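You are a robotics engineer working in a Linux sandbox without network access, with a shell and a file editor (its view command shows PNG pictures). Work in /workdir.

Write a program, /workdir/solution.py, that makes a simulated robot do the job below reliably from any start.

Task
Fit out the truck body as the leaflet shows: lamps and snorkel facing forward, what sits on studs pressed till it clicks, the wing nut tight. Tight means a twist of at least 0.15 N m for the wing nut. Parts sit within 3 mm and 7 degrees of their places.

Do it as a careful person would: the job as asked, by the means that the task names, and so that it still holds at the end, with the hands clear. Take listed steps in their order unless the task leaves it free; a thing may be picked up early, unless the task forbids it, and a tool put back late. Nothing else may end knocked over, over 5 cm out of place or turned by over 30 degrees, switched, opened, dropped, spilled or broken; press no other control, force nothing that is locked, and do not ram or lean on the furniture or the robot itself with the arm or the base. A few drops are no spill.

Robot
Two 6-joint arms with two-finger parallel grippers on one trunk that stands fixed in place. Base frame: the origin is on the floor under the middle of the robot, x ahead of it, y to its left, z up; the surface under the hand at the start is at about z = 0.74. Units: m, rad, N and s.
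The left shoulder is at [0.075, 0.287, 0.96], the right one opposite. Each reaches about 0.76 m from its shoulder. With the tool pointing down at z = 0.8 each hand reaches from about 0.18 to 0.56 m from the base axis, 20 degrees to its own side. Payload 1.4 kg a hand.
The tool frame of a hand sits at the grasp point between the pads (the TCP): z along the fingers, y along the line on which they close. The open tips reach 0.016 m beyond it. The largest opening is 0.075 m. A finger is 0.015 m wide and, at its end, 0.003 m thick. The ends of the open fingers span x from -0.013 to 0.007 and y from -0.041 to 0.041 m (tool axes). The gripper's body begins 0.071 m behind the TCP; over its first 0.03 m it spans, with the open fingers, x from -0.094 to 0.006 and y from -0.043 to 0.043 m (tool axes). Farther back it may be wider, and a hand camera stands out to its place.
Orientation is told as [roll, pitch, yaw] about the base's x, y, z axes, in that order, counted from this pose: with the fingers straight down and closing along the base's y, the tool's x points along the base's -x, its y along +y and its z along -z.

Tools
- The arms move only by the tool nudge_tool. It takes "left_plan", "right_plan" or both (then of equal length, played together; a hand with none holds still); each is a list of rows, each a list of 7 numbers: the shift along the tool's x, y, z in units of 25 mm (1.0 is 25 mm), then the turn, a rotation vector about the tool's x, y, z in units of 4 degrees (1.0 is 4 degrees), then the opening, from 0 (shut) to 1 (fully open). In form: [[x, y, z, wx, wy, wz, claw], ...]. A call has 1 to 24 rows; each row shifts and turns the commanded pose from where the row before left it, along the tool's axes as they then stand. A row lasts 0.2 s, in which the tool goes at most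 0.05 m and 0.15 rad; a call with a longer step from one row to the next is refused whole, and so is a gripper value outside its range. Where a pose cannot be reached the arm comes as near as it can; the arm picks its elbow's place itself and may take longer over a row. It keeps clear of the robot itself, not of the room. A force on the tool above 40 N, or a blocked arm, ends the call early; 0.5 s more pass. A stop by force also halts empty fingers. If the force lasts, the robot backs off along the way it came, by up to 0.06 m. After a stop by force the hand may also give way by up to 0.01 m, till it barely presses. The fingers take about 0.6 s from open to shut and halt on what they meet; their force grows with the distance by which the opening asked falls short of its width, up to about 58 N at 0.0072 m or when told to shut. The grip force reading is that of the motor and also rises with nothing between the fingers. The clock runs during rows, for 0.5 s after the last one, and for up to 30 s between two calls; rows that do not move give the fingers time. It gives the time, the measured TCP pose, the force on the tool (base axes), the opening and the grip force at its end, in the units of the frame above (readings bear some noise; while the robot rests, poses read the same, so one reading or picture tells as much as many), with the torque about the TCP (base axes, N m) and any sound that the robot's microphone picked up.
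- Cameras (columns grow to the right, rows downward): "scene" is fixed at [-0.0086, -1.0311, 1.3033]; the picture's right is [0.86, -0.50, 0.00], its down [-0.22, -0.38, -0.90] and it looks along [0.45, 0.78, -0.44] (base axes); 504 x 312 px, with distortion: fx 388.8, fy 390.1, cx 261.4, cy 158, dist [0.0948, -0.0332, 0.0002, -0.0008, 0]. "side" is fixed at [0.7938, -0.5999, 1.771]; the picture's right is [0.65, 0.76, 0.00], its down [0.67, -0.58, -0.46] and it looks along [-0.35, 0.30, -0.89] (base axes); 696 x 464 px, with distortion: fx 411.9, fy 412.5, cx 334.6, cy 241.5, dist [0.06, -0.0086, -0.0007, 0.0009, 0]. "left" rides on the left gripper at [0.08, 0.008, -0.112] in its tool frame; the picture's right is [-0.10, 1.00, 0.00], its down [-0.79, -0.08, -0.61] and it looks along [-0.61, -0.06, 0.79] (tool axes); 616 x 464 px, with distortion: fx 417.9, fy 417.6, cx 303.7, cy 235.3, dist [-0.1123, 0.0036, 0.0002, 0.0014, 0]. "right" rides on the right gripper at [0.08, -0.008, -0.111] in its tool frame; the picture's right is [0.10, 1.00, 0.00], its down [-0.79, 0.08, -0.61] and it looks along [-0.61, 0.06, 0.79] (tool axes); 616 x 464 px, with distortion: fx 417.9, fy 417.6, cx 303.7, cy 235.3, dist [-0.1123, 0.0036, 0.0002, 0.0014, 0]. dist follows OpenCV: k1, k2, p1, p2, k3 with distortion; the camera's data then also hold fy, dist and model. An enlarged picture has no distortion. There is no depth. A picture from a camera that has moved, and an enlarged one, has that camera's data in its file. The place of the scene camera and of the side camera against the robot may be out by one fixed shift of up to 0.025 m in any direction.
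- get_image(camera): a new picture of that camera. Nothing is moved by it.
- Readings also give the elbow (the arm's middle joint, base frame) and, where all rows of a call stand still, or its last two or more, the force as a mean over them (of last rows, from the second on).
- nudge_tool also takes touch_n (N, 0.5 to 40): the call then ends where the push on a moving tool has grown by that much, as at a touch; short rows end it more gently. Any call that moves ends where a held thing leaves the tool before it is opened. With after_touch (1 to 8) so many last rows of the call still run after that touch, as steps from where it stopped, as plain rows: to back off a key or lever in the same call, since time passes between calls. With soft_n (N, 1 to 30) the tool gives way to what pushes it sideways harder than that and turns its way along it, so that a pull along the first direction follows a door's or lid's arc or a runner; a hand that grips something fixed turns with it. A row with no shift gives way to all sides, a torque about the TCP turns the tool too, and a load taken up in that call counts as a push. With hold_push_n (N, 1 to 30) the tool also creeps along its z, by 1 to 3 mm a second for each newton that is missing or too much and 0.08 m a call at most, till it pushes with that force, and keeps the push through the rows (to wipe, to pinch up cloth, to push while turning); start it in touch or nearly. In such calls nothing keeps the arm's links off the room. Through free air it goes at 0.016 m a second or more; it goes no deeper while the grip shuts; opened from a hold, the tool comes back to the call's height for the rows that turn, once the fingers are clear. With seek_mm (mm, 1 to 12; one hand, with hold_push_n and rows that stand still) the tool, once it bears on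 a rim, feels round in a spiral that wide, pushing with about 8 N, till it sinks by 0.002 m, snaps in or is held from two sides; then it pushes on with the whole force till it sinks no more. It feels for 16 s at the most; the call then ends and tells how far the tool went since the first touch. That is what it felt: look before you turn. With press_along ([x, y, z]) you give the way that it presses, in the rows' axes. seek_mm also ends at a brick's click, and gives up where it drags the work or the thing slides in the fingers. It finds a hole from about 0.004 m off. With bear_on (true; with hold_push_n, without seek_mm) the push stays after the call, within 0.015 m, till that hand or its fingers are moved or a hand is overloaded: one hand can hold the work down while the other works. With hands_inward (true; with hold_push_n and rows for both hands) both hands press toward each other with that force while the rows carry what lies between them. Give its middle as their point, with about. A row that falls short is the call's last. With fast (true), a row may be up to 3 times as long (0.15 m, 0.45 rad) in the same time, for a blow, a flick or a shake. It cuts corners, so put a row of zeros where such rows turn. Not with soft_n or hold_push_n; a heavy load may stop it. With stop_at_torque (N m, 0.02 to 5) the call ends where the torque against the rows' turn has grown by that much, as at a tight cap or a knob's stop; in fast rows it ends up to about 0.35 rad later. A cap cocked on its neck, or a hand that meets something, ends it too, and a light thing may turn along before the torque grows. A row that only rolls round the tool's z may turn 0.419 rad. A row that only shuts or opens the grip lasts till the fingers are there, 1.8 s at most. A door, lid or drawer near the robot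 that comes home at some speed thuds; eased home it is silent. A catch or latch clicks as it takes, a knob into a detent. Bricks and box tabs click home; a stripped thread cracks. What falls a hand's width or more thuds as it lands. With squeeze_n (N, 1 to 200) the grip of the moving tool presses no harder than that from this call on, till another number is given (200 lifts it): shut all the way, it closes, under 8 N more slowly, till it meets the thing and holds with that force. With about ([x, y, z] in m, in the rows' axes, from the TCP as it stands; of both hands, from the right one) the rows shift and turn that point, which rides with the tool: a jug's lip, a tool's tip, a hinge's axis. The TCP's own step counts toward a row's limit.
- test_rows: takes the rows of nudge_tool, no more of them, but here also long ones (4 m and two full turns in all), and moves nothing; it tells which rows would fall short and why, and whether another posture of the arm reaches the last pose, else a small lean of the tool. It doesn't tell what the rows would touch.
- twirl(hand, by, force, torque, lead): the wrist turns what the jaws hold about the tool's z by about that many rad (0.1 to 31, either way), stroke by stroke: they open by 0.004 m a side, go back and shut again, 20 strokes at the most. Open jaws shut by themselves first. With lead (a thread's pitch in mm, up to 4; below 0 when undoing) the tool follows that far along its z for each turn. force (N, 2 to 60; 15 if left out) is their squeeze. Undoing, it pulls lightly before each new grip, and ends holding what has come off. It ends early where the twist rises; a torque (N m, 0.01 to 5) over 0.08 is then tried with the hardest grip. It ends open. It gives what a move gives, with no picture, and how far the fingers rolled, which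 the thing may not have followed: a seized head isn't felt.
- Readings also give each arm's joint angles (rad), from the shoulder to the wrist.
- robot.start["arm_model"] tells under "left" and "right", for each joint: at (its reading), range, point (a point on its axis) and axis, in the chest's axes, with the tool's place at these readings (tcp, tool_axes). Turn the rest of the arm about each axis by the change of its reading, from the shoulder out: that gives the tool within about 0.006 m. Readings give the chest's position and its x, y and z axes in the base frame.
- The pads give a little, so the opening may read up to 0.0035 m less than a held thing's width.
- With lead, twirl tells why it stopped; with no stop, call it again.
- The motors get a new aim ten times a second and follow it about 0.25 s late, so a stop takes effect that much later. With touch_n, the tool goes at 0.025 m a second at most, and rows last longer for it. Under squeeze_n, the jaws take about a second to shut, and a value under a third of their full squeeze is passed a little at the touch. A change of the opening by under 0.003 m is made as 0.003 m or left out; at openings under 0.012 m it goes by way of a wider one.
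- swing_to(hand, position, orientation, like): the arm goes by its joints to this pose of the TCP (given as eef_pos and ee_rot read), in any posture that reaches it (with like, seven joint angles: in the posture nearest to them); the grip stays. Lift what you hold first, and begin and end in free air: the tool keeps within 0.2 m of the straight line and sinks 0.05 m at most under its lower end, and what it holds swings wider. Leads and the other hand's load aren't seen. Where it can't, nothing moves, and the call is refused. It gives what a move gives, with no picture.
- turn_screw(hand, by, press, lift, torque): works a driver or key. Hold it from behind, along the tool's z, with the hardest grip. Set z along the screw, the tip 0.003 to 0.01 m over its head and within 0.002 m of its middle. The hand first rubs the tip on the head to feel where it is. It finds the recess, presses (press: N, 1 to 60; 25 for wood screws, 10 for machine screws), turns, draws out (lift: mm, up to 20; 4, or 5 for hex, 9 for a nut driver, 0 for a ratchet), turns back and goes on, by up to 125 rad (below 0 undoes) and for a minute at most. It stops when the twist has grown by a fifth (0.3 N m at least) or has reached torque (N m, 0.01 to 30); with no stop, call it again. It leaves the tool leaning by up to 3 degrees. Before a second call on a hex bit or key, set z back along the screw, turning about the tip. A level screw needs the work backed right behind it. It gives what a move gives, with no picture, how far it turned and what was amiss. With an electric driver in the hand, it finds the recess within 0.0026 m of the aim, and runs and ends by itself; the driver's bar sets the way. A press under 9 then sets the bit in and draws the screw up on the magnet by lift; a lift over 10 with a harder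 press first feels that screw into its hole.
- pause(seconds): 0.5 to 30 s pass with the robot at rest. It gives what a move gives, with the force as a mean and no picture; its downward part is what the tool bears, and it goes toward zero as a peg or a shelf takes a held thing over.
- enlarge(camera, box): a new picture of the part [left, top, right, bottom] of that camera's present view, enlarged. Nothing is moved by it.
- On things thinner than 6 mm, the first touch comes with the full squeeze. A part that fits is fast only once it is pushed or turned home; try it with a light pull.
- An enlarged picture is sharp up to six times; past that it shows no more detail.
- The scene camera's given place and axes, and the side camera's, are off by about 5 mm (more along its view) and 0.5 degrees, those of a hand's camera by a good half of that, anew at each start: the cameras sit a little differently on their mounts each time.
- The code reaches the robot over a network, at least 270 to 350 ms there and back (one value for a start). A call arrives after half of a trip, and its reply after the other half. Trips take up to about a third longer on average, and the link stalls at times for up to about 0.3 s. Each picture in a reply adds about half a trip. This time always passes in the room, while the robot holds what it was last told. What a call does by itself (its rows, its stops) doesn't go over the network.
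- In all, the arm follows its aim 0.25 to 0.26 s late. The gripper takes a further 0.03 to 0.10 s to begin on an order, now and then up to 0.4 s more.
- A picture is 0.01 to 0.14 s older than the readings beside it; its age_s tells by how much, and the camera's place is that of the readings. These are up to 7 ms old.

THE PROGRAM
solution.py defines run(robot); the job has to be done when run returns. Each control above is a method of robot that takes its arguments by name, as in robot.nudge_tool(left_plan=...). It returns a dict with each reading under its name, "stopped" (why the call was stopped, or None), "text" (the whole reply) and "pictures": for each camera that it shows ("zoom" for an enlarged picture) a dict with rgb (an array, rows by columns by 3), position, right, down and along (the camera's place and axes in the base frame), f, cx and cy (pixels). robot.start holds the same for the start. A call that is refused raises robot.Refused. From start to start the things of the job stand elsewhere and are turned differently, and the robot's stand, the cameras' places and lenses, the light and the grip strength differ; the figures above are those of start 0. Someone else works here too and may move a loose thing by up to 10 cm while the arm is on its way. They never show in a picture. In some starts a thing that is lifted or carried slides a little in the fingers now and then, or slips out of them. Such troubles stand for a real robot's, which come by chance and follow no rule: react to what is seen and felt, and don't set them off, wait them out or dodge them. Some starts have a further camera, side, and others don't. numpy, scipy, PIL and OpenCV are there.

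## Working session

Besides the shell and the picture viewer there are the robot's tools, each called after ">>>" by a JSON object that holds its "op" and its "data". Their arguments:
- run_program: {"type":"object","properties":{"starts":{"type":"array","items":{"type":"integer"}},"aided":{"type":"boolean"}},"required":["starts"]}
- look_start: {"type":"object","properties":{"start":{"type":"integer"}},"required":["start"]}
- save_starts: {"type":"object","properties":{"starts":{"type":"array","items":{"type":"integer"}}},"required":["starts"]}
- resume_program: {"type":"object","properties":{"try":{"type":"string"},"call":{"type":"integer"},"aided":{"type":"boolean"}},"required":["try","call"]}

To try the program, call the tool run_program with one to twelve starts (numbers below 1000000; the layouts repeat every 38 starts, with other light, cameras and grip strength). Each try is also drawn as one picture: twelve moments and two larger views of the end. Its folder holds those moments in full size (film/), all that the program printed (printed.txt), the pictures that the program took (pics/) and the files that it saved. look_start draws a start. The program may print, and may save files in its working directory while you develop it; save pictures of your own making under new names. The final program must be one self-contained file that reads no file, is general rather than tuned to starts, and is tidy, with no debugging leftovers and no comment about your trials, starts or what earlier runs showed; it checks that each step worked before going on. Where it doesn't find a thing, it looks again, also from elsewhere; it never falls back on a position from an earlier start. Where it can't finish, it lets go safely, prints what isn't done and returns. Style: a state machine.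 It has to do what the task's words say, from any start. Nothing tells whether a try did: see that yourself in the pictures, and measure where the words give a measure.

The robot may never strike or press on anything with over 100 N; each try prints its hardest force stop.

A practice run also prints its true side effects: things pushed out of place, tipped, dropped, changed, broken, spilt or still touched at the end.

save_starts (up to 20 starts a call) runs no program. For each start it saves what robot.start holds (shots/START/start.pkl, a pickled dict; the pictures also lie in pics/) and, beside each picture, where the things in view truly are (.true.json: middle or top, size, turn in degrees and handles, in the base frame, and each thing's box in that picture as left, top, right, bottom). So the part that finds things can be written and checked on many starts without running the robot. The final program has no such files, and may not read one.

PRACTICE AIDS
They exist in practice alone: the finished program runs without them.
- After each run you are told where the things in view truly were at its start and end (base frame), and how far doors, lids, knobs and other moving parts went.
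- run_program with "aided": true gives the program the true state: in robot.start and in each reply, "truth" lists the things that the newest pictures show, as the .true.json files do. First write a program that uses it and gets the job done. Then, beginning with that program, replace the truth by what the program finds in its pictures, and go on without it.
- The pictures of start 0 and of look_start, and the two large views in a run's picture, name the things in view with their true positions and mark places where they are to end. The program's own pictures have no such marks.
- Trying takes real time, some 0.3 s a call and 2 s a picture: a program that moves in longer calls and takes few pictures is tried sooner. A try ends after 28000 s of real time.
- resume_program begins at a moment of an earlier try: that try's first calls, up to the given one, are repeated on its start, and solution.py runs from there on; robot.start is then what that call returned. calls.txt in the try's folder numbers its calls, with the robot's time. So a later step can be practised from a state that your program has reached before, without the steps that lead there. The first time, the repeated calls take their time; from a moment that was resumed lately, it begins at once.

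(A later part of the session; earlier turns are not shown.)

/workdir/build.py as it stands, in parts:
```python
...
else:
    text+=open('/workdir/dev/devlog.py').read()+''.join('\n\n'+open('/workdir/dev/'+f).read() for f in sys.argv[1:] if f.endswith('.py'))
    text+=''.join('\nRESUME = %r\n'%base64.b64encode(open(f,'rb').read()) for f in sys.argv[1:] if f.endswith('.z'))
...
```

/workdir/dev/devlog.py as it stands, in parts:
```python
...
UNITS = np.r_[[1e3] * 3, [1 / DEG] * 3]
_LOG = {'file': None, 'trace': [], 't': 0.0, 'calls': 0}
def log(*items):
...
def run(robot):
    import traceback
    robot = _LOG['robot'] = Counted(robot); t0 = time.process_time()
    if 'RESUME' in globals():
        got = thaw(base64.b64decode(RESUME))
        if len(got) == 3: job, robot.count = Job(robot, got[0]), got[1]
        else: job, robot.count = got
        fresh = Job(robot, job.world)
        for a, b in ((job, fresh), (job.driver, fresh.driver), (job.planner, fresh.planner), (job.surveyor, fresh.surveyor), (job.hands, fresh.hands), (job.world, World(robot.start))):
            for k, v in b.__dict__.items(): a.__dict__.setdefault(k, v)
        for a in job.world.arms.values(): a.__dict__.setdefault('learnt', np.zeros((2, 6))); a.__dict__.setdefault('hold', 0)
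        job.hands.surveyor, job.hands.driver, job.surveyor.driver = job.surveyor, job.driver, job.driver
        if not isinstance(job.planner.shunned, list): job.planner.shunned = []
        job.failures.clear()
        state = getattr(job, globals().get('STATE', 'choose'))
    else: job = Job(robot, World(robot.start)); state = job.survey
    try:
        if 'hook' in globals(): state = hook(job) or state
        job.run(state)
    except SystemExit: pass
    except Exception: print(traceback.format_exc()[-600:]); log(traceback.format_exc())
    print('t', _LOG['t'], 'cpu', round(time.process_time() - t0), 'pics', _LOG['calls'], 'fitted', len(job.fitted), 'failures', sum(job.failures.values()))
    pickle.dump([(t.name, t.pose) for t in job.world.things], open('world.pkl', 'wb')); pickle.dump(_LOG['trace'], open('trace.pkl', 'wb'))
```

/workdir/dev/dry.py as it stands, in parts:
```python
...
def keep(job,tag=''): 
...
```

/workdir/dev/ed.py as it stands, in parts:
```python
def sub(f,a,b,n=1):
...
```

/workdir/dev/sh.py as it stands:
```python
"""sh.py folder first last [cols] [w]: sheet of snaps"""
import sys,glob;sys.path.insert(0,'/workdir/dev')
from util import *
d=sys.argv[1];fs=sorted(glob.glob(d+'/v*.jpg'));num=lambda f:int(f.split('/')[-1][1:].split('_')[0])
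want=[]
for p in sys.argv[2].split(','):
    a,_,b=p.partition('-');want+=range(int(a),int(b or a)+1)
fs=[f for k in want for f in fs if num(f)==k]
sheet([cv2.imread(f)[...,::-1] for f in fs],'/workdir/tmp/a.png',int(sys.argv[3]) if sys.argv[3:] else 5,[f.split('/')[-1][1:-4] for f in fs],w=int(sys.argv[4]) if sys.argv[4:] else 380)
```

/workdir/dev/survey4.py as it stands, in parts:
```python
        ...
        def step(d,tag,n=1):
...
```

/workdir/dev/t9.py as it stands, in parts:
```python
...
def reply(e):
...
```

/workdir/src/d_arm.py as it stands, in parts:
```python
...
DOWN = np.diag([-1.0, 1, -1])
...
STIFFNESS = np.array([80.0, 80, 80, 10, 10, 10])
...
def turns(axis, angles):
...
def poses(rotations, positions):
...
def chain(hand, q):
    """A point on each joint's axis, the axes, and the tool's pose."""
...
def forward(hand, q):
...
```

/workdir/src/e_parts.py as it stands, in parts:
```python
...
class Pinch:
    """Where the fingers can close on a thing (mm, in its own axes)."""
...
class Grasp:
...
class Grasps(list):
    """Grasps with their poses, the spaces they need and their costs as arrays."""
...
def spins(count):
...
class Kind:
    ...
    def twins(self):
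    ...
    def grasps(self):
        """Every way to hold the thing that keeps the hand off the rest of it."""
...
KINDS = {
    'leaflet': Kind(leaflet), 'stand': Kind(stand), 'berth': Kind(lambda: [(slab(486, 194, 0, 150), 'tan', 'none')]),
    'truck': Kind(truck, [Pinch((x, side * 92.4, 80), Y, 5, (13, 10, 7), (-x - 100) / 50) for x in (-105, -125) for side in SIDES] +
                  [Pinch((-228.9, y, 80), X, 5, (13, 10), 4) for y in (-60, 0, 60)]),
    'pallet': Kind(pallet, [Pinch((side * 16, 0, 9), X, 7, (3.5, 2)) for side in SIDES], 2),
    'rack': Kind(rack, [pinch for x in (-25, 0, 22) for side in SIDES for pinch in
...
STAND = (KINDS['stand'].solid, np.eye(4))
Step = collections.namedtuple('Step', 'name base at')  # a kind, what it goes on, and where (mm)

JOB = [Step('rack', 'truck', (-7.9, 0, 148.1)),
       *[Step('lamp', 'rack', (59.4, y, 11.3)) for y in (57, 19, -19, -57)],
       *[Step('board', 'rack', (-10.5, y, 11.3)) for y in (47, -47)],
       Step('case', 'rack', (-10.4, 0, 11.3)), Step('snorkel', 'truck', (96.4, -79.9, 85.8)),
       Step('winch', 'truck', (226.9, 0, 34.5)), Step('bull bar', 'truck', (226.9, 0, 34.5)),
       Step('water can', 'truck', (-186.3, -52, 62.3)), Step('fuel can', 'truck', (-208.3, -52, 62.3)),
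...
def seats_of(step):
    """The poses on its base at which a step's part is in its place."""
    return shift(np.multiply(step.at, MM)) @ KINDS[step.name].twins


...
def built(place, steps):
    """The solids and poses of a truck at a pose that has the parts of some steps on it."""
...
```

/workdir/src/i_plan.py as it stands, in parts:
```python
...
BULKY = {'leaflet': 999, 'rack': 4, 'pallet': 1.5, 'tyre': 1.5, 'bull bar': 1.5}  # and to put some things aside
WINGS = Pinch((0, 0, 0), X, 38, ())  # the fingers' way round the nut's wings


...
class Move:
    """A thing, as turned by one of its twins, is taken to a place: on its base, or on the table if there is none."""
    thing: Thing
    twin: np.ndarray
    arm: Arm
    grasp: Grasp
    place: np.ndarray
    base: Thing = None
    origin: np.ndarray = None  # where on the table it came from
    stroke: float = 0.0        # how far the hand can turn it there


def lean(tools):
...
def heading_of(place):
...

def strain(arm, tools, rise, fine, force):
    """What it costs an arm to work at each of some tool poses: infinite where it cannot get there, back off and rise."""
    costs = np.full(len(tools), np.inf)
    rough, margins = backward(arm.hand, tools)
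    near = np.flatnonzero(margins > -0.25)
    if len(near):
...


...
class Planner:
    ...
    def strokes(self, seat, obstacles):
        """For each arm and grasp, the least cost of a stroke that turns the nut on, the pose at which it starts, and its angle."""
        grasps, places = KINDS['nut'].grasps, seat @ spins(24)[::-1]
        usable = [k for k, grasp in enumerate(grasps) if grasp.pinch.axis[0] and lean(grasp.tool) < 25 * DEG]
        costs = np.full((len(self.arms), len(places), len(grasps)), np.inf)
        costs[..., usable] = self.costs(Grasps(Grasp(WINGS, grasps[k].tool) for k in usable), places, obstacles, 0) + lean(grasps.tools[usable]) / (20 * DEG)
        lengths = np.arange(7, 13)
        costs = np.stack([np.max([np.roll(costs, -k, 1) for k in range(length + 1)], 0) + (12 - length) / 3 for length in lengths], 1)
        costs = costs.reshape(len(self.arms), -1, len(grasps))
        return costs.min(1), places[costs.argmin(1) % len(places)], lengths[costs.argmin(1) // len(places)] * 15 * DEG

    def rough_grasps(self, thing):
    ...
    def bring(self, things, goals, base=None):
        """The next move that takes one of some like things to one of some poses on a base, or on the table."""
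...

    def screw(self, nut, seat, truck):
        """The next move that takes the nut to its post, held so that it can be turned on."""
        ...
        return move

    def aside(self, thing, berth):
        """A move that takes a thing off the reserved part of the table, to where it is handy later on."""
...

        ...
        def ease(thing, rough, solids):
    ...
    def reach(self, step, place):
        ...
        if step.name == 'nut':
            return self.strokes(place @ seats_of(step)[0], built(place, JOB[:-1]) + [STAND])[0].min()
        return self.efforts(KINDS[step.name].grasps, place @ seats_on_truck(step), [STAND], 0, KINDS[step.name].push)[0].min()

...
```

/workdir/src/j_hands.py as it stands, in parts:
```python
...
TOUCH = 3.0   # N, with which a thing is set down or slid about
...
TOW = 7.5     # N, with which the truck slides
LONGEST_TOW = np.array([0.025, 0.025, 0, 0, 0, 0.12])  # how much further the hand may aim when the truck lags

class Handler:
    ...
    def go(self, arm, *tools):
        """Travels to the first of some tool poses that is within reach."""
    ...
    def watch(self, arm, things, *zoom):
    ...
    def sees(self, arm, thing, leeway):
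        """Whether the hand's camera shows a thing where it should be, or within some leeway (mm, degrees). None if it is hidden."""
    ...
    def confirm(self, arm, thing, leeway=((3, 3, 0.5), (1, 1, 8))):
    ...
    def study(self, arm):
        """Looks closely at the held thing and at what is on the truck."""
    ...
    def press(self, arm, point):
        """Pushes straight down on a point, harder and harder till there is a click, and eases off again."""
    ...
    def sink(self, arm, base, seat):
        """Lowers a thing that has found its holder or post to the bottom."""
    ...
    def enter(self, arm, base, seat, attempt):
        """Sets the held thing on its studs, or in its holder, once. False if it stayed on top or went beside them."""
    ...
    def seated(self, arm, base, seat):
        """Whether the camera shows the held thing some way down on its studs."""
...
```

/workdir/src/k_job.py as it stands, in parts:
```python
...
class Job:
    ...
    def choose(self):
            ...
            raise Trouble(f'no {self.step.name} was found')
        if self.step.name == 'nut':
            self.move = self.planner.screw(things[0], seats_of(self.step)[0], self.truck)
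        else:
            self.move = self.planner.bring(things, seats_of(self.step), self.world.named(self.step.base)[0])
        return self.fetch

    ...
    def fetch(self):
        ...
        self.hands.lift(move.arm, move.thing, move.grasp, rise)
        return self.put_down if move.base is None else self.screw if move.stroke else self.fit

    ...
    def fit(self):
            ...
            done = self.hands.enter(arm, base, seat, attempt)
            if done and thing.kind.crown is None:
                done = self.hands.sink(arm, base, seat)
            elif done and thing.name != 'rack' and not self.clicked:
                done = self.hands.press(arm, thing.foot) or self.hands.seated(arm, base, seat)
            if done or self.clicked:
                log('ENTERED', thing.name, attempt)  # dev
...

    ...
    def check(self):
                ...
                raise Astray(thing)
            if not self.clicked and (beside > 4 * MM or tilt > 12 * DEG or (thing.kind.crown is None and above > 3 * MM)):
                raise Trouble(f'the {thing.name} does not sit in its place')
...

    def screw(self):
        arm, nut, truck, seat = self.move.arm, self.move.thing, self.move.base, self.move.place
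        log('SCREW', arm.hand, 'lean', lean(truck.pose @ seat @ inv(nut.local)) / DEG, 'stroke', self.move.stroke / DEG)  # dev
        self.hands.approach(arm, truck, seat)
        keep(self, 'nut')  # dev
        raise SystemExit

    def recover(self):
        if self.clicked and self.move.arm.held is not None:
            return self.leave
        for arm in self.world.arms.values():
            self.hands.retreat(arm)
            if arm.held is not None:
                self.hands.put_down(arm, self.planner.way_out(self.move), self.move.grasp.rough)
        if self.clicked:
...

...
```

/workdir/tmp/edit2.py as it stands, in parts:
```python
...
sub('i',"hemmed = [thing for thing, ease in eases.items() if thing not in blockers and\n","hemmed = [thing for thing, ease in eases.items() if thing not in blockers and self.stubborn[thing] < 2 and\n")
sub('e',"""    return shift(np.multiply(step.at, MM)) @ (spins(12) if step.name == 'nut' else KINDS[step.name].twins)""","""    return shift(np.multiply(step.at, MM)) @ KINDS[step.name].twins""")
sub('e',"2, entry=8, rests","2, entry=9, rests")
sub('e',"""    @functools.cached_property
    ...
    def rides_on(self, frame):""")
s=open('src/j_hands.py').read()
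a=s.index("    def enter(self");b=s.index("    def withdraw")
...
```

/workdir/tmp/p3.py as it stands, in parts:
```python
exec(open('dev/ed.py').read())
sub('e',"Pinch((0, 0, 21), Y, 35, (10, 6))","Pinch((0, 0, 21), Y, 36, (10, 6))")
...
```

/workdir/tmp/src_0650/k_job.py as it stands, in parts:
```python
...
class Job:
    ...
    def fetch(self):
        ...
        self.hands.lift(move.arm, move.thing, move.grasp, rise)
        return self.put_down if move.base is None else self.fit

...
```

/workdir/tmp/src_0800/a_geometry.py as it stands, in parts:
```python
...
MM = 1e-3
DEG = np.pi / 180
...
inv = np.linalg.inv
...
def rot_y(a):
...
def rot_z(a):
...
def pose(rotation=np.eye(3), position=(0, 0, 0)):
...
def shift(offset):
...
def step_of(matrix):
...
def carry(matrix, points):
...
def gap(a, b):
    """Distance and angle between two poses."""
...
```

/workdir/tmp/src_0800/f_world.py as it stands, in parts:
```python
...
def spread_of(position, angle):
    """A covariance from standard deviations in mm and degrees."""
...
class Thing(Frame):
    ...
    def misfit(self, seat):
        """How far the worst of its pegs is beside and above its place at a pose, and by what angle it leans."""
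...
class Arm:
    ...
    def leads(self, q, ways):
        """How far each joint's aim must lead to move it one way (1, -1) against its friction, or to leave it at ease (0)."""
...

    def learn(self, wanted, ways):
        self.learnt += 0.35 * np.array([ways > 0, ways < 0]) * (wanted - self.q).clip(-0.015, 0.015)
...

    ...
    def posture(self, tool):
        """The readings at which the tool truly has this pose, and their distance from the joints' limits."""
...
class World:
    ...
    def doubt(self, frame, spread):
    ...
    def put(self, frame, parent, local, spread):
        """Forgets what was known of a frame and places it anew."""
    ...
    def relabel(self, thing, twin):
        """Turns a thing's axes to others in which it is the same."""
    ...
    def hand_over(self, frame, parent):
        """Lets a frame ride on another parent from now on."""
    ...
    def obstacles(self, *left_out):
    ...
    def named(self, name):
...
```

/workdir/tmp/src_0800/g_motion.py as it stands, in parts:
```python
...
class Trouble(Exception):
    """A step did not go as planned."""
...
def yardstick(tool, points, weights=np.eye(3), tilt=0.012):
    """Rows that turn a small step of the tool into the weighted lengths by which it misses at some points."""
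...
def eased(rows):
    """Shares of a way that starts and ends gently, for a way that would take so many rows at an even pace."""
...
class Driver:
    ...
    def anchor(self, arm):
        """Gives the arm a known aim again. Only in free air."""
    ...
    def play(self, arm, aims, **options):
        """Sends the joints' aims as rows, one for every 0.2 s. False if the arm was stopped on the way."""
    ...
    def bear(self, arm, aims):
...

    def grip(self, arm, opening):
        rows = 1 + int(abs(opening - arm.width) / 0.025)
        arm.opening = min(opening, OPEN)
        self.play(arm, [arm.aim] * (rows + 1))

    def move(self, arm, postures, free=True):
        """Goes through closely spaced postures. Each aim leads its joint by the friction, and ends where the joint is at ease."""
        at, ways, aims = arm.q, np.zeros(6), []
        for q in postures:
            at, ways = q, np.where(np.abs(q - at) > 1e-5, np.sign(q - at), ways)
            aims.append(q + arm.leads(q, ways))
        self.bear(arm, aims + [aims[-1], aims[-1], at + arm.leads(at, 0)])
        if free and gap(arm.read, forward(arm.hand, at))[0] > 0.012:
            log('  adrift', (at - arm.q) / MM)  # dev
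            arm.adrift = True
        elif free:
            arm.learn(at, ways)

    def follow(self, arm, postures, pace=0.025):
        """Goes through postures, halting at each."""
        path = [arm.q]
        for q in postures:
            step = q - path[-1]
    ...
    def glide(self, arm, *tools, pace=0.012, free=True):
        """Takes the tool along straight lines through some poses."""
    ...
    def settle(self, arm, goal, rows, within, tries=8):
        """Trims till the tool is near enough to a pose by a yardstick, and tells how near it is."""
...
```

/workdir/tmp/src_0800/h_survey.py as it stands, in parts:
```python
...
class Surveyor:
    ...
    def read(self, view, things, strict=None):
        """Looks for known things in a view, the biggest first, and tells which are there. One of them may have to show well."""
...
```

View /workdir/tmp/a.png

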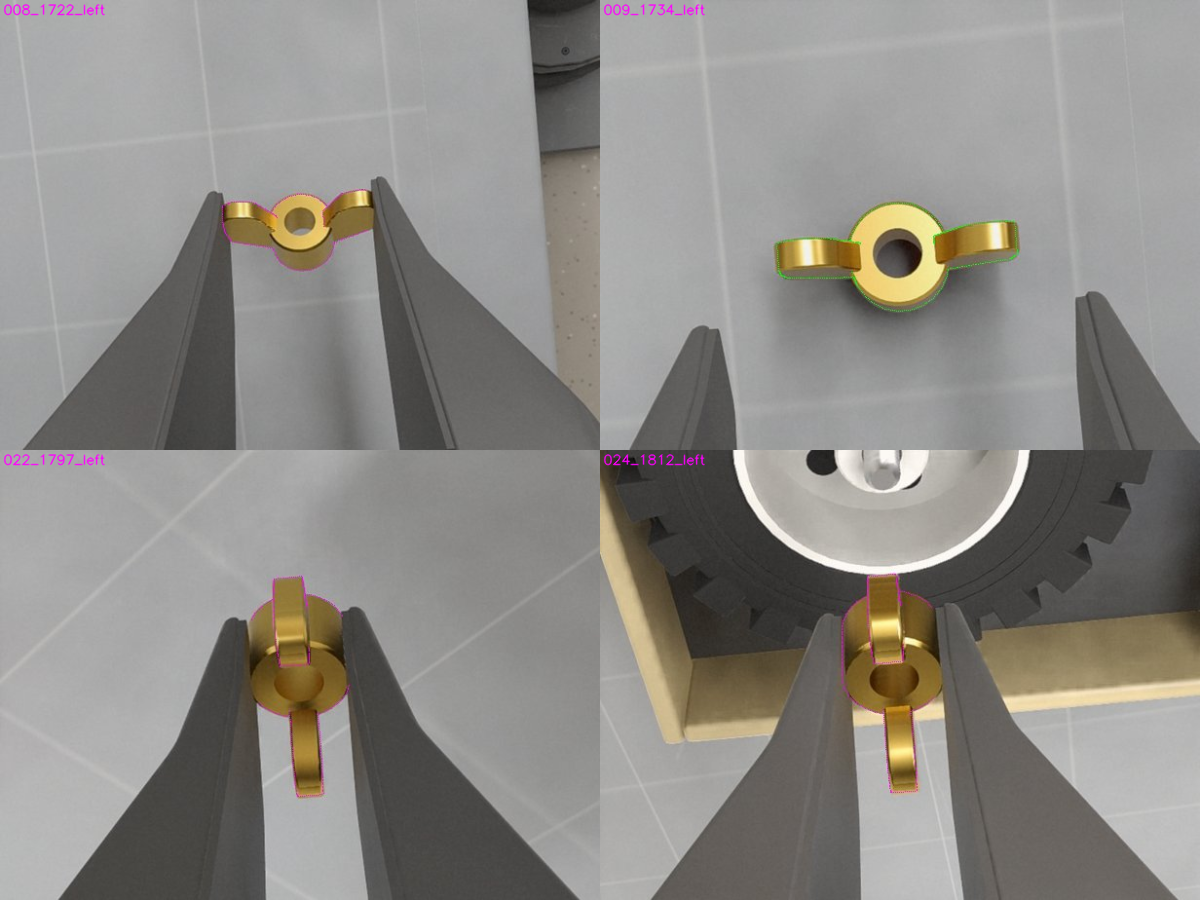

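```bash
cd /workdir && cat > dev/h_nut.py <<'E'
def about(axis, angles):
    return shift(axis) @ poses(turns(2, -np.asarray(angles)), np.zeros(3)) @ shift(-axis)


def swing(H, arm, axis, tool, angle, push, **options):
    D = H.driver
    postures = arm.posture(about(axis, angle * eased(abs(angle) / 0.13)[:, 0]) @ tool)[0]
    at, ways, aims = arm.q, np.zeros(6), []
    for q in postures:
        at, ways = q, np.where(np.abs(q - at) > 1e-5, np.sign(q - at), ways)
        points, axes, _ = chain(arm.hand, q)
        aims.append(q + arm.leads(q, ways) - push * np.cross(axes, axis - points)[:, 2] / STIFFNESS)
    aims += [aims[-1]]
    for k in range(0, len(aims), 12):
        ok = D.play(arm, aims[k:k + 12], **options)
        log('   part', ok, 'M', arm.moment, 'F', arm.force, 'lag', (postures[min(k + 11, len(postures) - 1)] - arm.q) / MM, 'w', arm.width / MM)
        if not ok: return False
    return True


def hook(job):
    H, D, W = job.hands, job.driver, job.world
    arm, nut, truck, seat = job.move.arm, job.move.thing, job.move.base, job.move.place
    def rel(): return step_of(inv(truck.pose @ seat) @ nut.pose) * UNITS
    def where(tag): log(tag, 'pos', (nut.pose[:3, 3] - (truck.pose @ seat)[:3, 3]) / MM, 'yaw', heading_of(nut.pose @ inv(truck.pose @ seat)) / DEG, 'tilt', np.arccos(nut.pose[2, 2]) / DEG, 'M', arm.moment, 'F', arm.force)
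    ok = H.enter(arm, truck, seat, 0); where(f'entered {ok}')
    H.study(arm); where('studied'); keep(job, 'on')
    hold = inv(nut.local)
    for k in range(N):
        axis = (truck.pose @ seat)[:3, 3]
        tool = shift(np.r_[(axis - nut.pose[:3, 3])[:2], 0]) @ arm.pose
        swing(H, arm, axis, tool, job.move.stroke, 3 if k == 0 else 1, squeeze_n=20)
        where('turned'); W.doubt(nut, spread_of(1, 3)); H.study(arm); where('studied')
        H.ease(arm)
        arm.held = None; W.hand_over(nut, truck); W.doubt(nut, spread_of(1, 3))
        D.grip(arm, 0.044); H.sees(arm, nut, (2, 10)); where('open')
        tool = nut.pose @ hold
        swing(H, arm, axis, tool, -job.move.stroke, 0); H.ease(arm)
        W.relabel(nut, nut.kind.twins[1]); H.sees(arm, nut, (2, 10)); where('back')
        D.settle(arm, nut.pose @ hold, yardstick(arm.pose, [carry(arm.pose, 0.012 * Z)], tilt=0.02), 1.2 * MM, 4)
        D.grip(arm, 0); log('  shut', arm.width / MM, D.reply[arm.hand + '_finger_force'])
        W.hand_over(nut, arm); arm.held = nut; W.doubt(nut, spread_of(1, 3)); H.study(arm); where('shut'); keep(job, f's{k}')
    raise SystemExit
E
python build.py h_nut.py runs/047_start0/j0865_8nut.z N=3
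```

```text
3074 lines
```

>>> {"op": "resume_program", "data": {"try": "047_start0", "call": 70, "aided": true}}

```text
start 0: the program ran to its end; ended at 215 s after 2 calls; force stops 0; side effects: none; picture: runs/048_start0/film.png
truly, at the start (base frame, m): truck body middle [0.56, -0.126, 0.818], turned -104.0 degrees; fuel can middle [0.44, 0.321, 0.763], turned -100.0 degrees; water can middle [0.27, 0.335, 0.763], turned -54.0 degrees; model extinguisher middle [0.596, 0.177, 0.763], turned -40.0 degrees; spare tyre middle [0.549, 0.311, 0.757], turned -94.0 degrees; roof rack middle [0.612, -0.508, 0.756], turned -59.0 degrees; spot lamp middle [0.303, -0.168, 0.747], turned -122.0 degrees; spot lamp middle [0.371, -0.049, 0.747], turned -43.0 degrees; spot lamp middle [0.251, -0.501, 0.747], turned -157.0 degrees; spot lamp middle [0.362, -0.111, 0.747], turned 95.0 degrees; recovery board middle [0.27, 0.024, 0.756], turned -92.0 degrees; recovery board middle [0.32, 0.022, 0.756], turned -92.0 degrees; cargo case middle [0.304, -0.221, 0.754], turned 5.0 degrees; snorkel middle [0.374, -0.552, 0.748], turned 111.0 degrees; winch middle [0.239, -0.387, 0.751], turned -24.0 degrees; bull bar middle [0.328, -0.382, 0.748], turned -170.0 degrees
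truly, at the end (base frame, m): truck body middle [0.56, -0.126, 0.818], turned -104.0 degrees; fuel can middle [0.44, 0.321, 0.763], turned -100.0 degrees; water can middle [0.27, 0.335, 0.763], turned -54.0 degrees; model extinguisher middle [0.596, 0.177, 0.763], turned -40.0 degrees; spare tyre middle [0.549, 0.311, 0.757], turned -94.0 degrees; roof rack middle [0.612, -0.508, 0.756], turned -59.0 degrees; spot lamp middle [0.303, -0.168, 0.747], turned -122.0 degrees; spot lamp middle [0.371, -0.049, 0.747], turned -43.0 degrees; spot lamp middle [0.251, -0.501, 0.747], turned -157.0 degrees; spot lamp middle [0.362, -0.111, 0.747], turned 95.0 degrees; recovery board middle [0.27, 0.024, 0.756], turned -92.0 degrees; recovery board middle [0.32, 0.022, 0.756], turned -92.0 degrees; cargo case middle [0.304, -0.221, 0.754], turned 5.0 degrees; snorkel middle [0.256, -0.587, 0.748], turned -70.0 degrees; winch middle [0.239, -0.387, 0.751], turned -24.0 degrees; bull bar middle [0.328, -0.382, 0.748], turned -170.0 degrees
ter(arm, truck, seat, 0); where(f'entered {ok}')
  File "solution.py", line 2614, in enter
    self.hover(arm, base, seat, (0, 1, 2, 0, 3, -1)[attempt % 6] * MM)
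    ~~~~~~~~~~^^^^^^^^^^^^^^^^^^^^^^^^^^^^^^^^^^^^^^^^^^^^^^^^^^^^^^^^
  File "solution.py", line 2555, in hover
    self.study(arm)
    ~~~~~~~~~~^^^^^
  File "solution.py", line 2527, in study
    self.check_hold(arm)
    ~~~~~~~~~~~~~~~^^^^^
  File "solution.py", line 2432, in check_hold
    raise Trouble(f'the {arm.held.name} is not in the fingers as it should be')
<run_path>.Trouble: the nut is not in the fingers as it should be

t 213.9 cpu 3 pics 1 fitted 8 failures 0
```

>>> {"op": "resume_program", "data": {"try": "047_start0", "call": 865, "aided": true}}

```text
start 0: the program ran to its end; ended at 1962 s after 63 calls; force stops 0; side effects: wing nut is still touched; picture: runs/049_start0/film.png
truly, at the start (base frame, m): truck body middle [0.56, -0.126, 0.818], turned -104.0 degrees; fuel can middle [0.44, 0.321, 0.763], turned -100.0 degrees; water can middle [0.27, 0.335, 0.763], turned -54.0 degrees; model extinguisher middle [0.596, 0.177, 0.763], turned -40.0 degrees; spare tyre middle [0.549, 0.311, 0.757], turned -94.0 degrees; roof rack middle [0.612, -0.508, 0.756], turned -59.0 degrees; spot lamp middle [0.303, -0.168, 0.747], turned -122.0 degrees; spot lamp middle [0.371, -0.049, 0.747], turned -43.0 degrees; spot lamp middle [0.251, -0.501, 0.747], turned -157.0 degrees; spot lamp middle [0.362, -0.111, 0.747], turned 95.0 degrees; recovery board middle [0.27, 0.024, 0.756], turned -92.0 degrees; recovery board middle [0.32, 0.022, 0.756], turned -92.0 degrees; cargo case middle [0.304, -0.221, 0.754], turned 5.0 degrees; snorkel middle [0.374, -0.552, 0.748], turned 111.0 degrees; winch middle [0.239, -0.387, 0.751], turned -24.0 degrees; bull bar middle [0.328, -0.382, 0.748], turned -170.0 degrees
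truly, at the end (base frame, m): truck body middle [0.487, 0.076, 0.818], turned -94.0 degrees; fuel can middle [0.451, 0.287, 0.827], turned 86.0 degrees; water can middle [0.449, 0.265, 0.827], turned -94.0 degrees; model extinguisher middle [0.447, 0.236, 0.827], turned -44.0 degrees; spare tyre middle [0.536, 0.23, 0.821], turned -142.0 degrees; roof rack middle [0.612, -0.508, 0.756], turned -59.0 degrees; spot lamp middle [0.303, -0.168, 0.747], turned -122.0 degrees; spot lamp middle [0.332, -0.458, 0.747], turned 35.0 degrees; spot lamp middle [0.251, -0.501, 0.747], turned -157.0 degrees; spot lamp middle [0.267, -0.597, 0.754], turned 59.0 degrees; recovery board middle [0.27, 0.024, 0.756], turned -92.0 degrees; recovery board middle [0.32, 0.022, 0.756], turned -92.0 degrees; cargo case middle [0.304, -0.221, 0.754], turned 5.0 degrees; snorkel middle [0.4, -0.014, 0.864], turned -95.0 degrees; winch middle [0.47, -0.15, 0.79], turned -95.0 degrees; bull bar middle [0.47, -0.15, 0.814], turned -94.0 degrees
t 1961.2 cpu 13 pics 15 fitted 8 failures 0
```

```bash
cd /workdir && cut -c1-170 runs/049_start0/log.txt | grep -v "see \|grid" | head -100; rm -f tmp/a.png; python dev/sh.py runs/049_start0 1-12 4 400
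```

```text
   0.0   hover 9.67 [0.36 -1.35 47.23 0.39 0.04 -0.40] [0.24 0.70 0.78 0.81 0.74 0.69]
1819.7    -> v001_1819_left.jpg
1819.7   hover 1.18 [-0.38 -0.99 9.56 0.01 -0.14 -0.05] [0.24 0.74 0.85 0.72 0.66 0.61]
1822.7     trim 1.18 [0 -6 0 0 5 3] [0 -1 -0 -0 8 6]
1824.3     trim 0.91 [0 -5 0 0 -4 0] [1 -0 0 1 -3 0]
1824.3   settled 2 0.62
1824.3    -> v002_1824_left.jpg
1824.3   hover 0.52 [-0.30 0.09 10.15 0.29 -0.20 -0.33] [0.21 0.68 0.77 0.65 0.59 0.54]
1827.5   landed [0.52 -0.07 6.01 0.29 -0.68 -0.36] F [-8.30 1.40 2.80]
1829.2    feel 1.35 0.74 drag 1.05 urge 14.00 sunk 0.32
1830.9    feel -3.22 1.44 drag 1.31 urge 15.69 sunk 0.04
1832.6    feel 1.27 1.22 drag 1.39 urge 15.97 sunk 0.23
1834.3    feel -3.07 1.73 drag 1.67 urge 18.95 sunk -0.06
1835.9    feel 1.24 1.72 drag 1.76 urge 19.76 sunk 0.25
1837.6    feel -3.55 1.86 drag 2.04 urge 22.08 sunk -0.20
1839.3    feel 1.17 2.06 drag 2.08 urge 24.01 sunk 0.16
1841.0    feel -3.45 2.49 drag 2.36 urge 25.71 sunk 0.05
1841.0 entered True pos [-2.78 -3.10 5.96] yaw -0.30 tilt 2.77 M [-0.07 -0.22 0.05] F [-5.60 3.10 5.60]
1841.0    -> v003_1841_left.jpg
1841.0 studied pos [-0.59 -0.58 6.40] yaw -0.33 tilt 2.54 M [-0.07 -0.22 0.05] F [-5.60 3.10 5.60]
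1841.0 == keep 880 8 on
1846.0    part True M [0.02 -0.02 0.07] F [10.40 -0.10 3.50] lag [-1.93 -9.17 24.28 -15.21 2.83 14.61] w 13.30
1851.5    part True M [0.03 0.11 0.11] F [10.60 -0.20 2.50] lag [-2.53 -7.73 16.12 2.74 7.54 25.35] w 13.30
1854.3    part True M [0.03 -0.02 0.10] F [7 -1.80 2] lag [-6.31 -6.02 11.04 1.10 6.14 -1.02] w 13.30
1854.3 turned pos [0.85 0.63 6.27] yaw 179.98 tilt 3.04 M [0.03 -0.02 0.10] F [7 -1.80 2]
1854.3    -> v004_1854_left.jpg
1854.3 studied pos [0.04 0.65 7.16] yaw -178.18 tilt 1.52 M [0.03 -0.02 0.10] F [7 -1.80 2]
1858.8    -> v005_1858_left.jpg
1858.8 open pos [0.89 0.69 7.02] yaw -177.93 tilt 1.06 M [0.02 0 0.01] F [0.10 -0.08 0.10]
1863.4    part True M [-0.07 0.04 -0.04] F [-8.30 1.70 -1.90] lag [-0.87 -7.40 4.84 3.28 0.67 -11.18] w 44.00
1868.8    part True M [-0.06 -0.03 -0.06] F [9.40 -0.70 -0.20] lag [-2.38 -3.43 9.53 -7.72 0.19 -20.45] w 44.00
1871.7    part True M [0.07 -0.06 -0.03] F [8 -1.60 0.20] lag [-0.30 -4.92 10.22 -5.75 -4.69 2.27] w 44.00
1873.0    -> v006_1873_left.jpg
1873.0 back pos [0.82 0.41 6.84] yaw 2.03 tilt 0.26 M [0 0.03 0.01] F [0.90 -0.30 -0.20]
1875.7     trim 2.47 [6 0 0 0 2 17] [4 -0 0 0 2 15]
1877.3     trim 2.02 [4 0 0 0 -0 0] [3 0 -1 2 -2 0]
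1877.3   settled 2 0.71
1880.9   shut 12.90 15.90
1880.9    -> v007_1880_left.jpg
1880.9 shut pos [-0.10 -0.10 6.62] yaw 1.88 tilt 0.27 M [-0.01 0.02 0.02] F [-1.25 0.07 -0.25]
1880.9 == keep 896 8 s0
1885.8    part True M [0.08 0.05 0.09] F [-6.40 1 1.70] lag [0.23 -5.16 5.68 -4.80 -4.89 13.03] w 12.90
1891.4    part True M [0.06 -0.04 0.10] F [10.40 -2.40 1.10] lag [-0.34 -8.16 16.77 -7.24 -6.31 10.25] w 12.90
1894.2    part True M [0.05 -0.10 0.05] F [9.10 -1.70 0.50] lag [2.42 -12.63 21.22 -13.23 -2.89 -1.78] w 12.90
1894.2 turned pos [0.73 -1.14 5.90] yaw -178.23 tilt 0.16 M [0.05 -0.10 0.05] F [9.10 -1.70 0.50]
1894.2    -> v008_1894_left.jpg
1894.2 studied pos [-0.09 0.08 6.14] yaw -174.78 tilt 1.30 M [0.05 -0.10 0.05] F [9.10 -1.70 0.50]
1898.9    -> v009_1898_left.jpg
1898.9 open pos [0.18 1.42 5.79] yaw -174.71 tilt 1.11 M [0 -0.02 0.02] F [0.04 0.04 0.22]
1903.5    part True M [-0.03 -0.06 -0.06] F [-9.70 1.80 -1.20] lag [-3.13 -4.47 0.20 -6.44 3.07 -6.55] w 44.00
1908.9    part True M [-0.08 -0.05 -0.05] F [9.60 -2.60 -0.20] lag [-5.16 1.92 -0.11 -4.96 -3.87 -22.91] w 44.00
1911.8    part True M [0.04 -0.02 -0.07] F [5.50 -0.10 -0.50] lag [-3.54 -4.15 5.10 -10.45 -4.59 1.21] w 44.00
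1913.0    -> v010_1913_left.jpg
1913.0 back pos [0.12 1.04 5.52] yaw 5.31 tilt 0.31 M [0.06 0.03 0.01] F [-0.10 -0.30 -0.40]
1915.8     trim 2.92 [6 0 0 0 2 -17] [7 1 -13 4 2 -17]
1917.5     trim 2.92 [-17 0 0 0 -47 28] [-17 -0 -4 0 -42 27]
1919.1     trim 2.52 [0 3 3 3 4 -18] [1 22 -6 22 3 -21]
1920.8     trim 7.40 [0 -9 -8 -4 0 2] [1 1 -37 -0 -0 4]
1920.8   settled 4 6.19
1924.5   shut 12.90 16.00
1924.5    -> v011_1924_left.jpg
1924.5 shut pos [-0.19 0.54 5.26] yaw 5.17 tilt 0.12 M [-0.02 -0.04 -0.01] F [0.92 -0.05 0.20]
1924.5 == keep 914 8 s1
1929.5    part True M [0.08 0.05 0.07] F [5.90 -1.40 -2.10] lag [-0.16 -3.11 7.71 -6.54 -1.48 17.02] w 12.90
1935.0    part True M [0.07 -0.05 0.08] F [10.10 -1.70 0.90] lag [-1.60 -5.14 10.83 -0.05 -8.00 23.16] w 12.90
1937.9    part True M [0.01 -0.08 0.10] F [8.60 -2.90 0.30] lag [-6.69 -2.76 5.14 0.94 -9.85 0.98] w 12.90
1937.9 turned pos [1.51 0.85 4.97] yaw -174.36 tilt 0.64 M [0.01 -0.08 0.10] F [8.60 -2.90 0.30]
1937.9    -> v012_1937_left.jpg
1937.9 studied pos [-0.27 -0.01 5.47] yaw -172.69 tilt 1.13 M [0.01 -0.08 0.10] F [8.60 -2.90 0.30]
1942.1    -> v013_1942_left.jpg
1942.1 open pos [0.08 0.18 5.32] yaw -172.29 tilt 0.62 M [0 -0.01 -0.01] F [0.73 -0.31 -0.51]
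1946.7    part True M [-0.11 0.07 -0.08] F [-10 0.60 -1.10] lag [-1.43 -6.47 6.67 -0.85 4.53 -14.30] w 44.00
1952.2    part True M [-0.11 -0.06 -0.06] F [8.50 -1 -0.20] lag [-1.91 1.94 0.75 0.58 1.56 -12.29] w 44.00
1955.1    part True M [0.06 -0.03 -0.07] F [8.90 -0.50 -0.20] lag [3.30 -0.74 3.91 -5.77 -3.60 -1.45] w 44.00
1956.5    -> v014_1956_left.jpg
1956.5 back pos [0.05 -0.21 5.00] yaw 7.49 tilt 0.15 M [0 -0.01 -0.03] F [1.40 -0.30 -0.70]
1956.5   settled 0 0.58
1961.2   shut 12.90 16.40
1961.2    -> v015_1961_left.jpg
1961.2 shut pos [-0.19 -0.04 5.45] yaw 7.34 tilt 0.16 M [-0.01 0.07 -0.03] F [2.43 -0.17 0]
1961.2 == keep 928 8 s2
```

View /workdir/tmp/a.png

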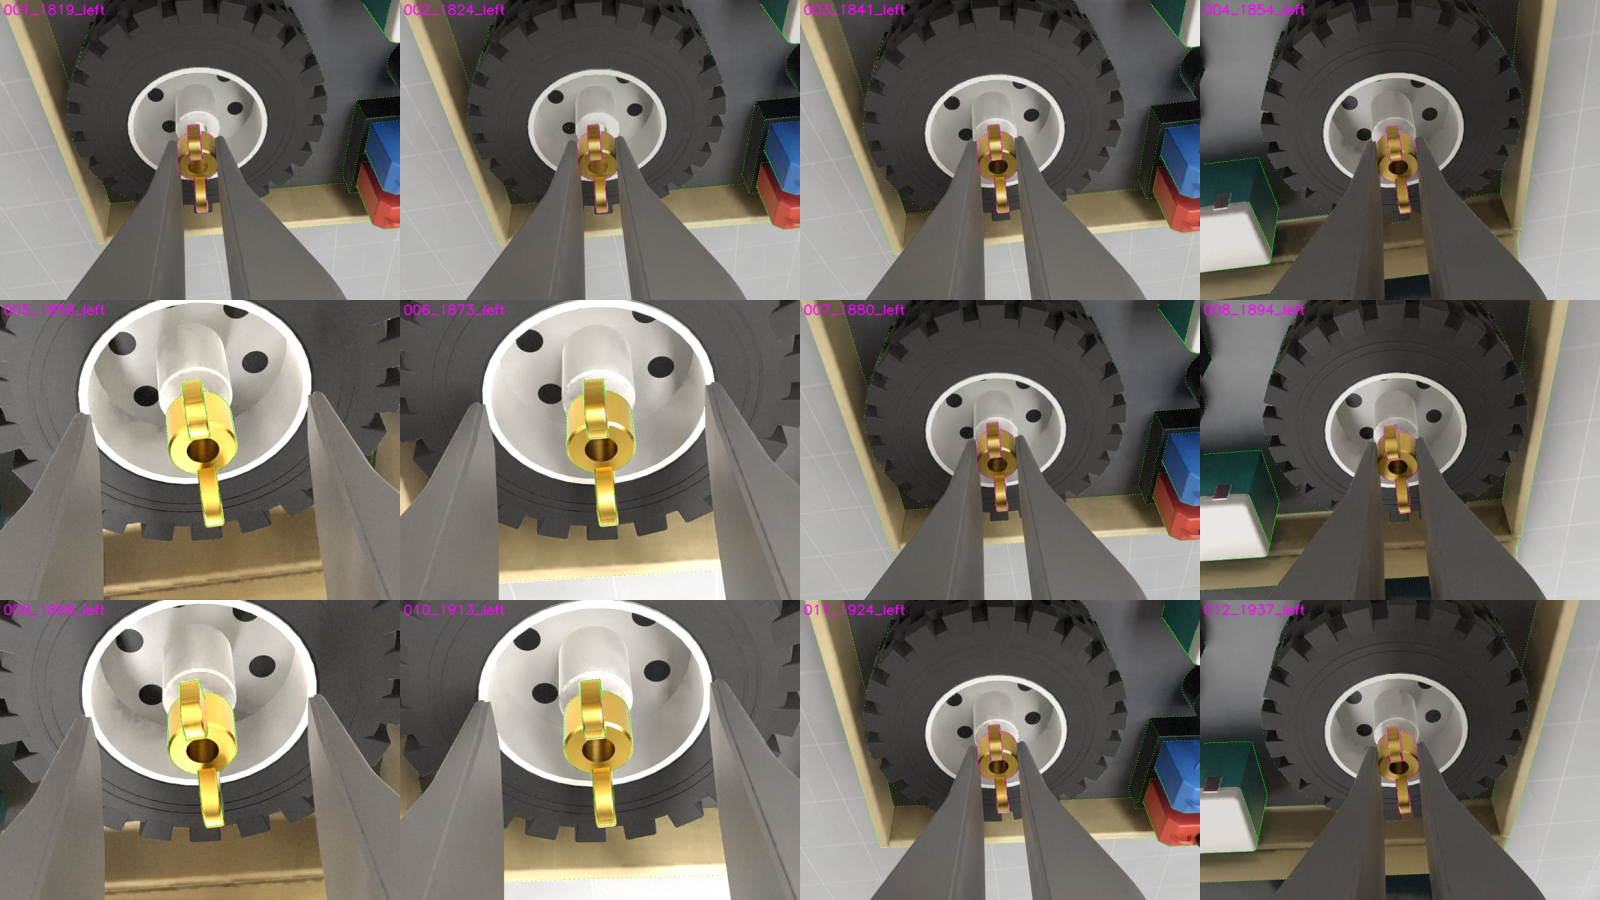

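```bash
cd /workdir && cat > tmp/p4.py <<'E'
exec(open('dev/ed.py').read())
sub('g','''    def move(self, arm, postures, free=True):
        """Goes through closely spaced postures. Each aim leads its joint by the friction, and ends where the joint is at ease."""
        at, ways, aims = arm.q, np.zeros(6), []
        for q in postures:
            at, ways = q, np.where(np.abs(q - at) > 1e-5, np.sign(q - at), ways)
            aims.append(q + arm.leads(q, ways))
        self.bear(arm, aims + [aims[-1], aims[-1], at + arm.leads(at, 0)])
        if free and gap(arm.read, forward(arm.hand, at))[0] > 0.012:
            log('  adrift', (at - arm.q) / MM)  # dev
            arm.adrift = True
        elif free:
            arm.learn(at, ways)
''','''    def move(self, arm, postures, free=True):
        """Goes through closely spaced postures, and ends with an aim at which the joints are at ease."""
        (aims, ways), end = arm.aims(postures), postures[-1]
        self.bear(arm, aims + [aims[-1], aims[-1], end + arm.leads(end, 0)])
        if free and gap(arm.read, forward(arm.hand, end))[0] > 0.012:
            log('  adrift', (end - arm.q) / MM)  # dev
            arm.adrift = True
        elif free:
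            arm.learn(end, ways)

    def wind(self, arm, tool, point, angle, push=0.0, **options):
        """Turns the tool clockwise from a pose about the upright line through a point, pushing down there. False if it is stopped."""
        postures = arm.posture(shift(point) @ poses(turns(2, -angle * eased(abs(angle) / 0.15)[:, 0]), np.zeros(3)) @ shift(-point) @ tool)[0]
        points, axes, _ = chain(arm.hand, postures)
        aims = np.array(arm.aims(postures)[0]) - push * np.cross(axes, point - points)[..., 2] / STIFFNESS
        return self.play(arm, [*aims, aims[-1]], **options)
''')
sub('f','''    def learn(self, wanted, ways):''','''    def aims(self, postures):
        """Aims that lead the joints through closely spaced postures, and the ways in which they last move."""
        at, ways, aims = self.q, np.zeros(6), []
        for q in postures:
            at, ways = q, np.where(np.abs(q - at) > 1e-5, np.sign(q - at), ways)
            aims.append(q + self.leads(q, ways))
        return aims, ways

    def learn(self, wanted, ways):''')
sub('e',"Step = collections.namedtuple('Step', 'name base at')  # a kind, what it goes on, and where (mm)","Step = collections.namedtuple('Step', 'name base at')  # a kind, what it goes on, and where (mm)")
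sub('e',"@ KINDS[step.name].twins\n","@ (spins(12) if step.name == 'nut' else KINDS[step.name].twins)\n")
sub('i','''        grasps, places = KINDS['nut'].grasps, seat @ spins(24)[::-1]
        usable = [k for k, grasp in enumerate(grasps) if grasp.pinch.axis[0] and lean(grasp.tool) < 25 * DEG]
        costs = np.full((len(self.arms), len(places), len(grasps)), np.inf)
        costs[..., usable] = self.costs(Grasps(Grasp(WINGS, grasps[k].tool) for k in usable), places, obstacles, 0) + lean(grasps.tools[usable]) / (20 * DEG)
        lengths = np.arange(7, 13)
        costs = np.stack([np.max([np.roll(costs, -k, 1) for k in range(length + 1)], 0) + (12 - length) / 3 for length in lengths], 1)
        costs = costs.reshape(len(self.arms), -1, len(grasps))
        return costs.min(1), places[costs.argmin(1) % len(places)], lengths[costs.argmin(1) // len(places)] * 15 * DEG
''','''        places, lengths = seat @ spins(24)[::-1], np.arange(7, 13)
        costs = self.costs(ROUND_THE_NUT, places, obstacles, 0) + ROUND_THE_NUT.costs
        costs = np.array([np.max([np.roll(costs, -k, 1) for k in range(length + 1)], 0) + (12 - length) / 4 for length in lengths])
        length, arm, start, grasp = np.unravel_index(costs.argmin(), costs.shape)
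        return costs.min(), self.arms[arm], places[start] @ ROUND_THE_NUT.tools[grasp], lengths[length] * 15 * DEG
''')
sub('i',"For each arm and grasp, the least cost of a stroke that turns the nut on, the pose at which it starts, and its angle.","The cost of the easiest stroke that turns the nut on, its arm, the tool's pose at its start, and its angle.")
sub('i','''WINGS = Pinch((0, 0, 0), X, 38, ())  # the fingers' way round the nut's wings
''','''WINGS = Pinch((0, 0, 0), Y, 36, ())  # the fingers' way round the nut's wings
ROUND_THE_NUT = Grasps(Grasp(WINGS, pose(rot_y(tilt * DEG) @ DOWN, 5.5 * MM * Z) @ shift(-0.016 * Z), abs(tilt) / 12) for tilt in (0, 6, -6, 12, -12))
''')
i=open('src/i_plan.py').read()
a=i.index('    def screw(self, nut'); b=i.index('    def aside(')
open('src/i_plan.py','w').write(i[:a]+i[b:])
sub('i',"built(place, JOB[:-1]) + [STAND])[0].min()","built(place, JOB[:-1]) + [STAND])[0]")
sub('i',"    stroke: float = 0.0        # how far the hand can turn it there\n","")
sub('k','''        if self.step.name == 'nut':
            self.move = self.planner.screw(things[0], seats_of(self.step)[0], self.truck)
        else:
            self.move = self.planner.bring(things, seats_of(self.step), self.world.named(self.step.base)[0])
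''','''        if self.step.name == 'nut' and on_post(things[0], self.truck):
            return self.screw
        self.move = self.planner.bring(things, seats_of(self.step), self.world.named(self.step.base)[0])
''')
sub('k',"return self.put_down if move.base is None else self.screw if move.stroke else self.fit","return self.put_down if move.base is None else self.fit")
sub('k','''            if done and thing.kind.crown is None:
                done = self.hands.sink(arm, base, seat)
            elif done and thing.name != 'rack' and not self.clicked:
                done = self.hands.press(arm, thing.foot) or self.hands.seated(arm, base, seat)
''','''            if done and not self.clicked and thing.name not in ('rack', 'nut'):
                done = self.hands.sink(arm, base, seat) if thing.kind.crown is None else self.hands.press(arm, thing.foot) or self.hands.seated(arm, base, seat)
''')
sub('k','''            if not self.clicked and (beside > 4 * MM''','''            if thing.name == 'nut' and on_post(thing, base):
                return self.screw
            if not self.clicked and (beside > 4 * MM''')
k=open('src/k_job.py').read()
a=k.index('    def screw(self):'); b=k.index('    def recover(')
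k=k[:a]+'''    def screw(self):
        """Turns the nut that sits on its post till it is tight."""
        nut, truck = self.world.named('nut')[0], self.truck
        cost, arm, tool, angle = self.planner.strokes(truck.pose @ seats_of(self.step)[0], self.world.obstacles(nut))
        log('SCREW', cost, arm.hand, 'lean', lean(tool) / DEG, 'stroke', angle / DEG)  # dev
        keep(self, 'nut')  # dev
        if not np.isfinite(cost):
            raise Trouble('no hand can turn the nut')
        self.planner.shunned.append((arm, tool))
        self.hands.screw(arm, nut, inv(truck.pose) @ tool, angle)
        self.fitted[self.step] = nut
        return self.choose

'''+k[b:]
open('src/k_job.py','w').write(k)
open('src/j_hands.py','a').write('''
    def screw(self, arm, nut, start, angle):
        """Strokes the nut on by its hub, each time from the same pose on the truck. The shutting fingers line its wings up."""
        truck, seat = nut.parent, seats_of(JOB[-1])[0]

        def tool():
            return shift(max(nut.misfit(truck.pose @ seat)[1] - 3 * MM, 0) * Z) @ truck.pose @ start
        self.driver.grip(arm, (WINGS.width + 7) * MM)
        self.go(arm, *[shift(height * Z) @ tool() for height in (0.045, 0.03, 0.022)])
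        self.watch(arm, self.world.things)
        self.driver.glide(arm, shift(0.018 * Z) @ tool(), pace=0.008)
        self.confirm(arm, nut)
        self.driver.glide(arm, tool(), pace=0.005)
        for count in range(STROKES):
            self.sees(arm, nut, (2, 15))
            self.driver.settle(arm, tool(), yardstick(arm.pose, [carry(arm.pose, 0.012 * Z)], np.diag((1, 1, 0.7)), 0.008), 1.5 * MM, 2)
            post = carry(truck.pose, seat[:3, 3])
            self.driver.grip(arm, 0, squeeze_n=SQUEEZE)
            width = arm.width  # dev
            whole = self.driver.wind(arm, tool(), post, angle, TOUCH / (1 + count), stop_at_torque=TIGHT)
            twist, heading = arm.moment[2], heading_of(inv(truck.pose) @ arm.pose)
            log('  stroke', count, whole, 'M', arm.moment, 'F', arm.force, 'w', width / MM, arm.width / MM, 'turned', (heading_of(start) - heading) / DEG % 360)  # dev
            self.ease(arm)
            self.driver.grip(arm, (WINGS.width + 7) * MM, squeeze_n=200)
            self.world.put(nut, truck, pose(rot_z(heading + np.pi / 2), np.r_[seat[:2, 3], nut.local[2, 3] - 0.5 * MM]), spread_of((0.4, 0.4, 0.8), (1, 1, 12)))
            self.confirm(arm, nut, ((1, 1, 2), (1, 1, 50)))
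            log('    nut', np.array(nut.misfit(truck.pose @ seat)) / (MM, MM, DEG), (heading_of(nut.local) - heading) / DEG % 180 - 90)  # dev
            self.driver.anchor(arm)
            if not whole and twist > TIGHT and nut.misfit(truck.pose @ seat)[1] < 3 * MM:
                keep(_LOG['job'], 'tight')  # dev
                return self.driver.glide(arm, shift(0.03 * Z) @ arm.pose, free=False)
            back = (heading_of(start) - heading + 1) % (2 * np.pi) - 1
            self.driver.wind(arm, shift(post) @ pose(rot_z(-back)) @ shift(-post) @ tool(), post, -back)
        raise Trouble('the nut did not get tight')
''')
sub('j','''LONGEST_TOW''','''TIGHT = 0.25  # N m, by which the twist on the nut has to grow
SQUEEZE = 20  # N, with which the nut is held meanwhile
STROKES = 22  # more half turns than its thread is long
LONGEST_TOW''')
sub('i','''def strain(''','''def on_post(nut, truck):
    beside, above, tilt = nut.misfit(truck.pose @ seats_of(JOB[-1])[0])
    return nut.parent is truck and beside < 2.5 * MM and above < 10 * MM and tilt < 15 * DEG


def strain(''')
sub('g','''    def grip(self, arm, opening):''','''    def grip(self, arm, opening, **options):''')
sub('g','''self.play(arm, [arm.aim] * (rows + 1))''','''self.play(arm, [arm.aim] * (rows + 1), **options)''')
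sub('dev/devlog.py',"    try:\n        if 'hook'","    _LOG['job'] = job\n    try:\n        if 'hook'")
E
python tmp/p4.py; python build.py runs/047_start0/j0825_8.z FAILS=3 UNTIL=9
```

```text
3079 lines
```

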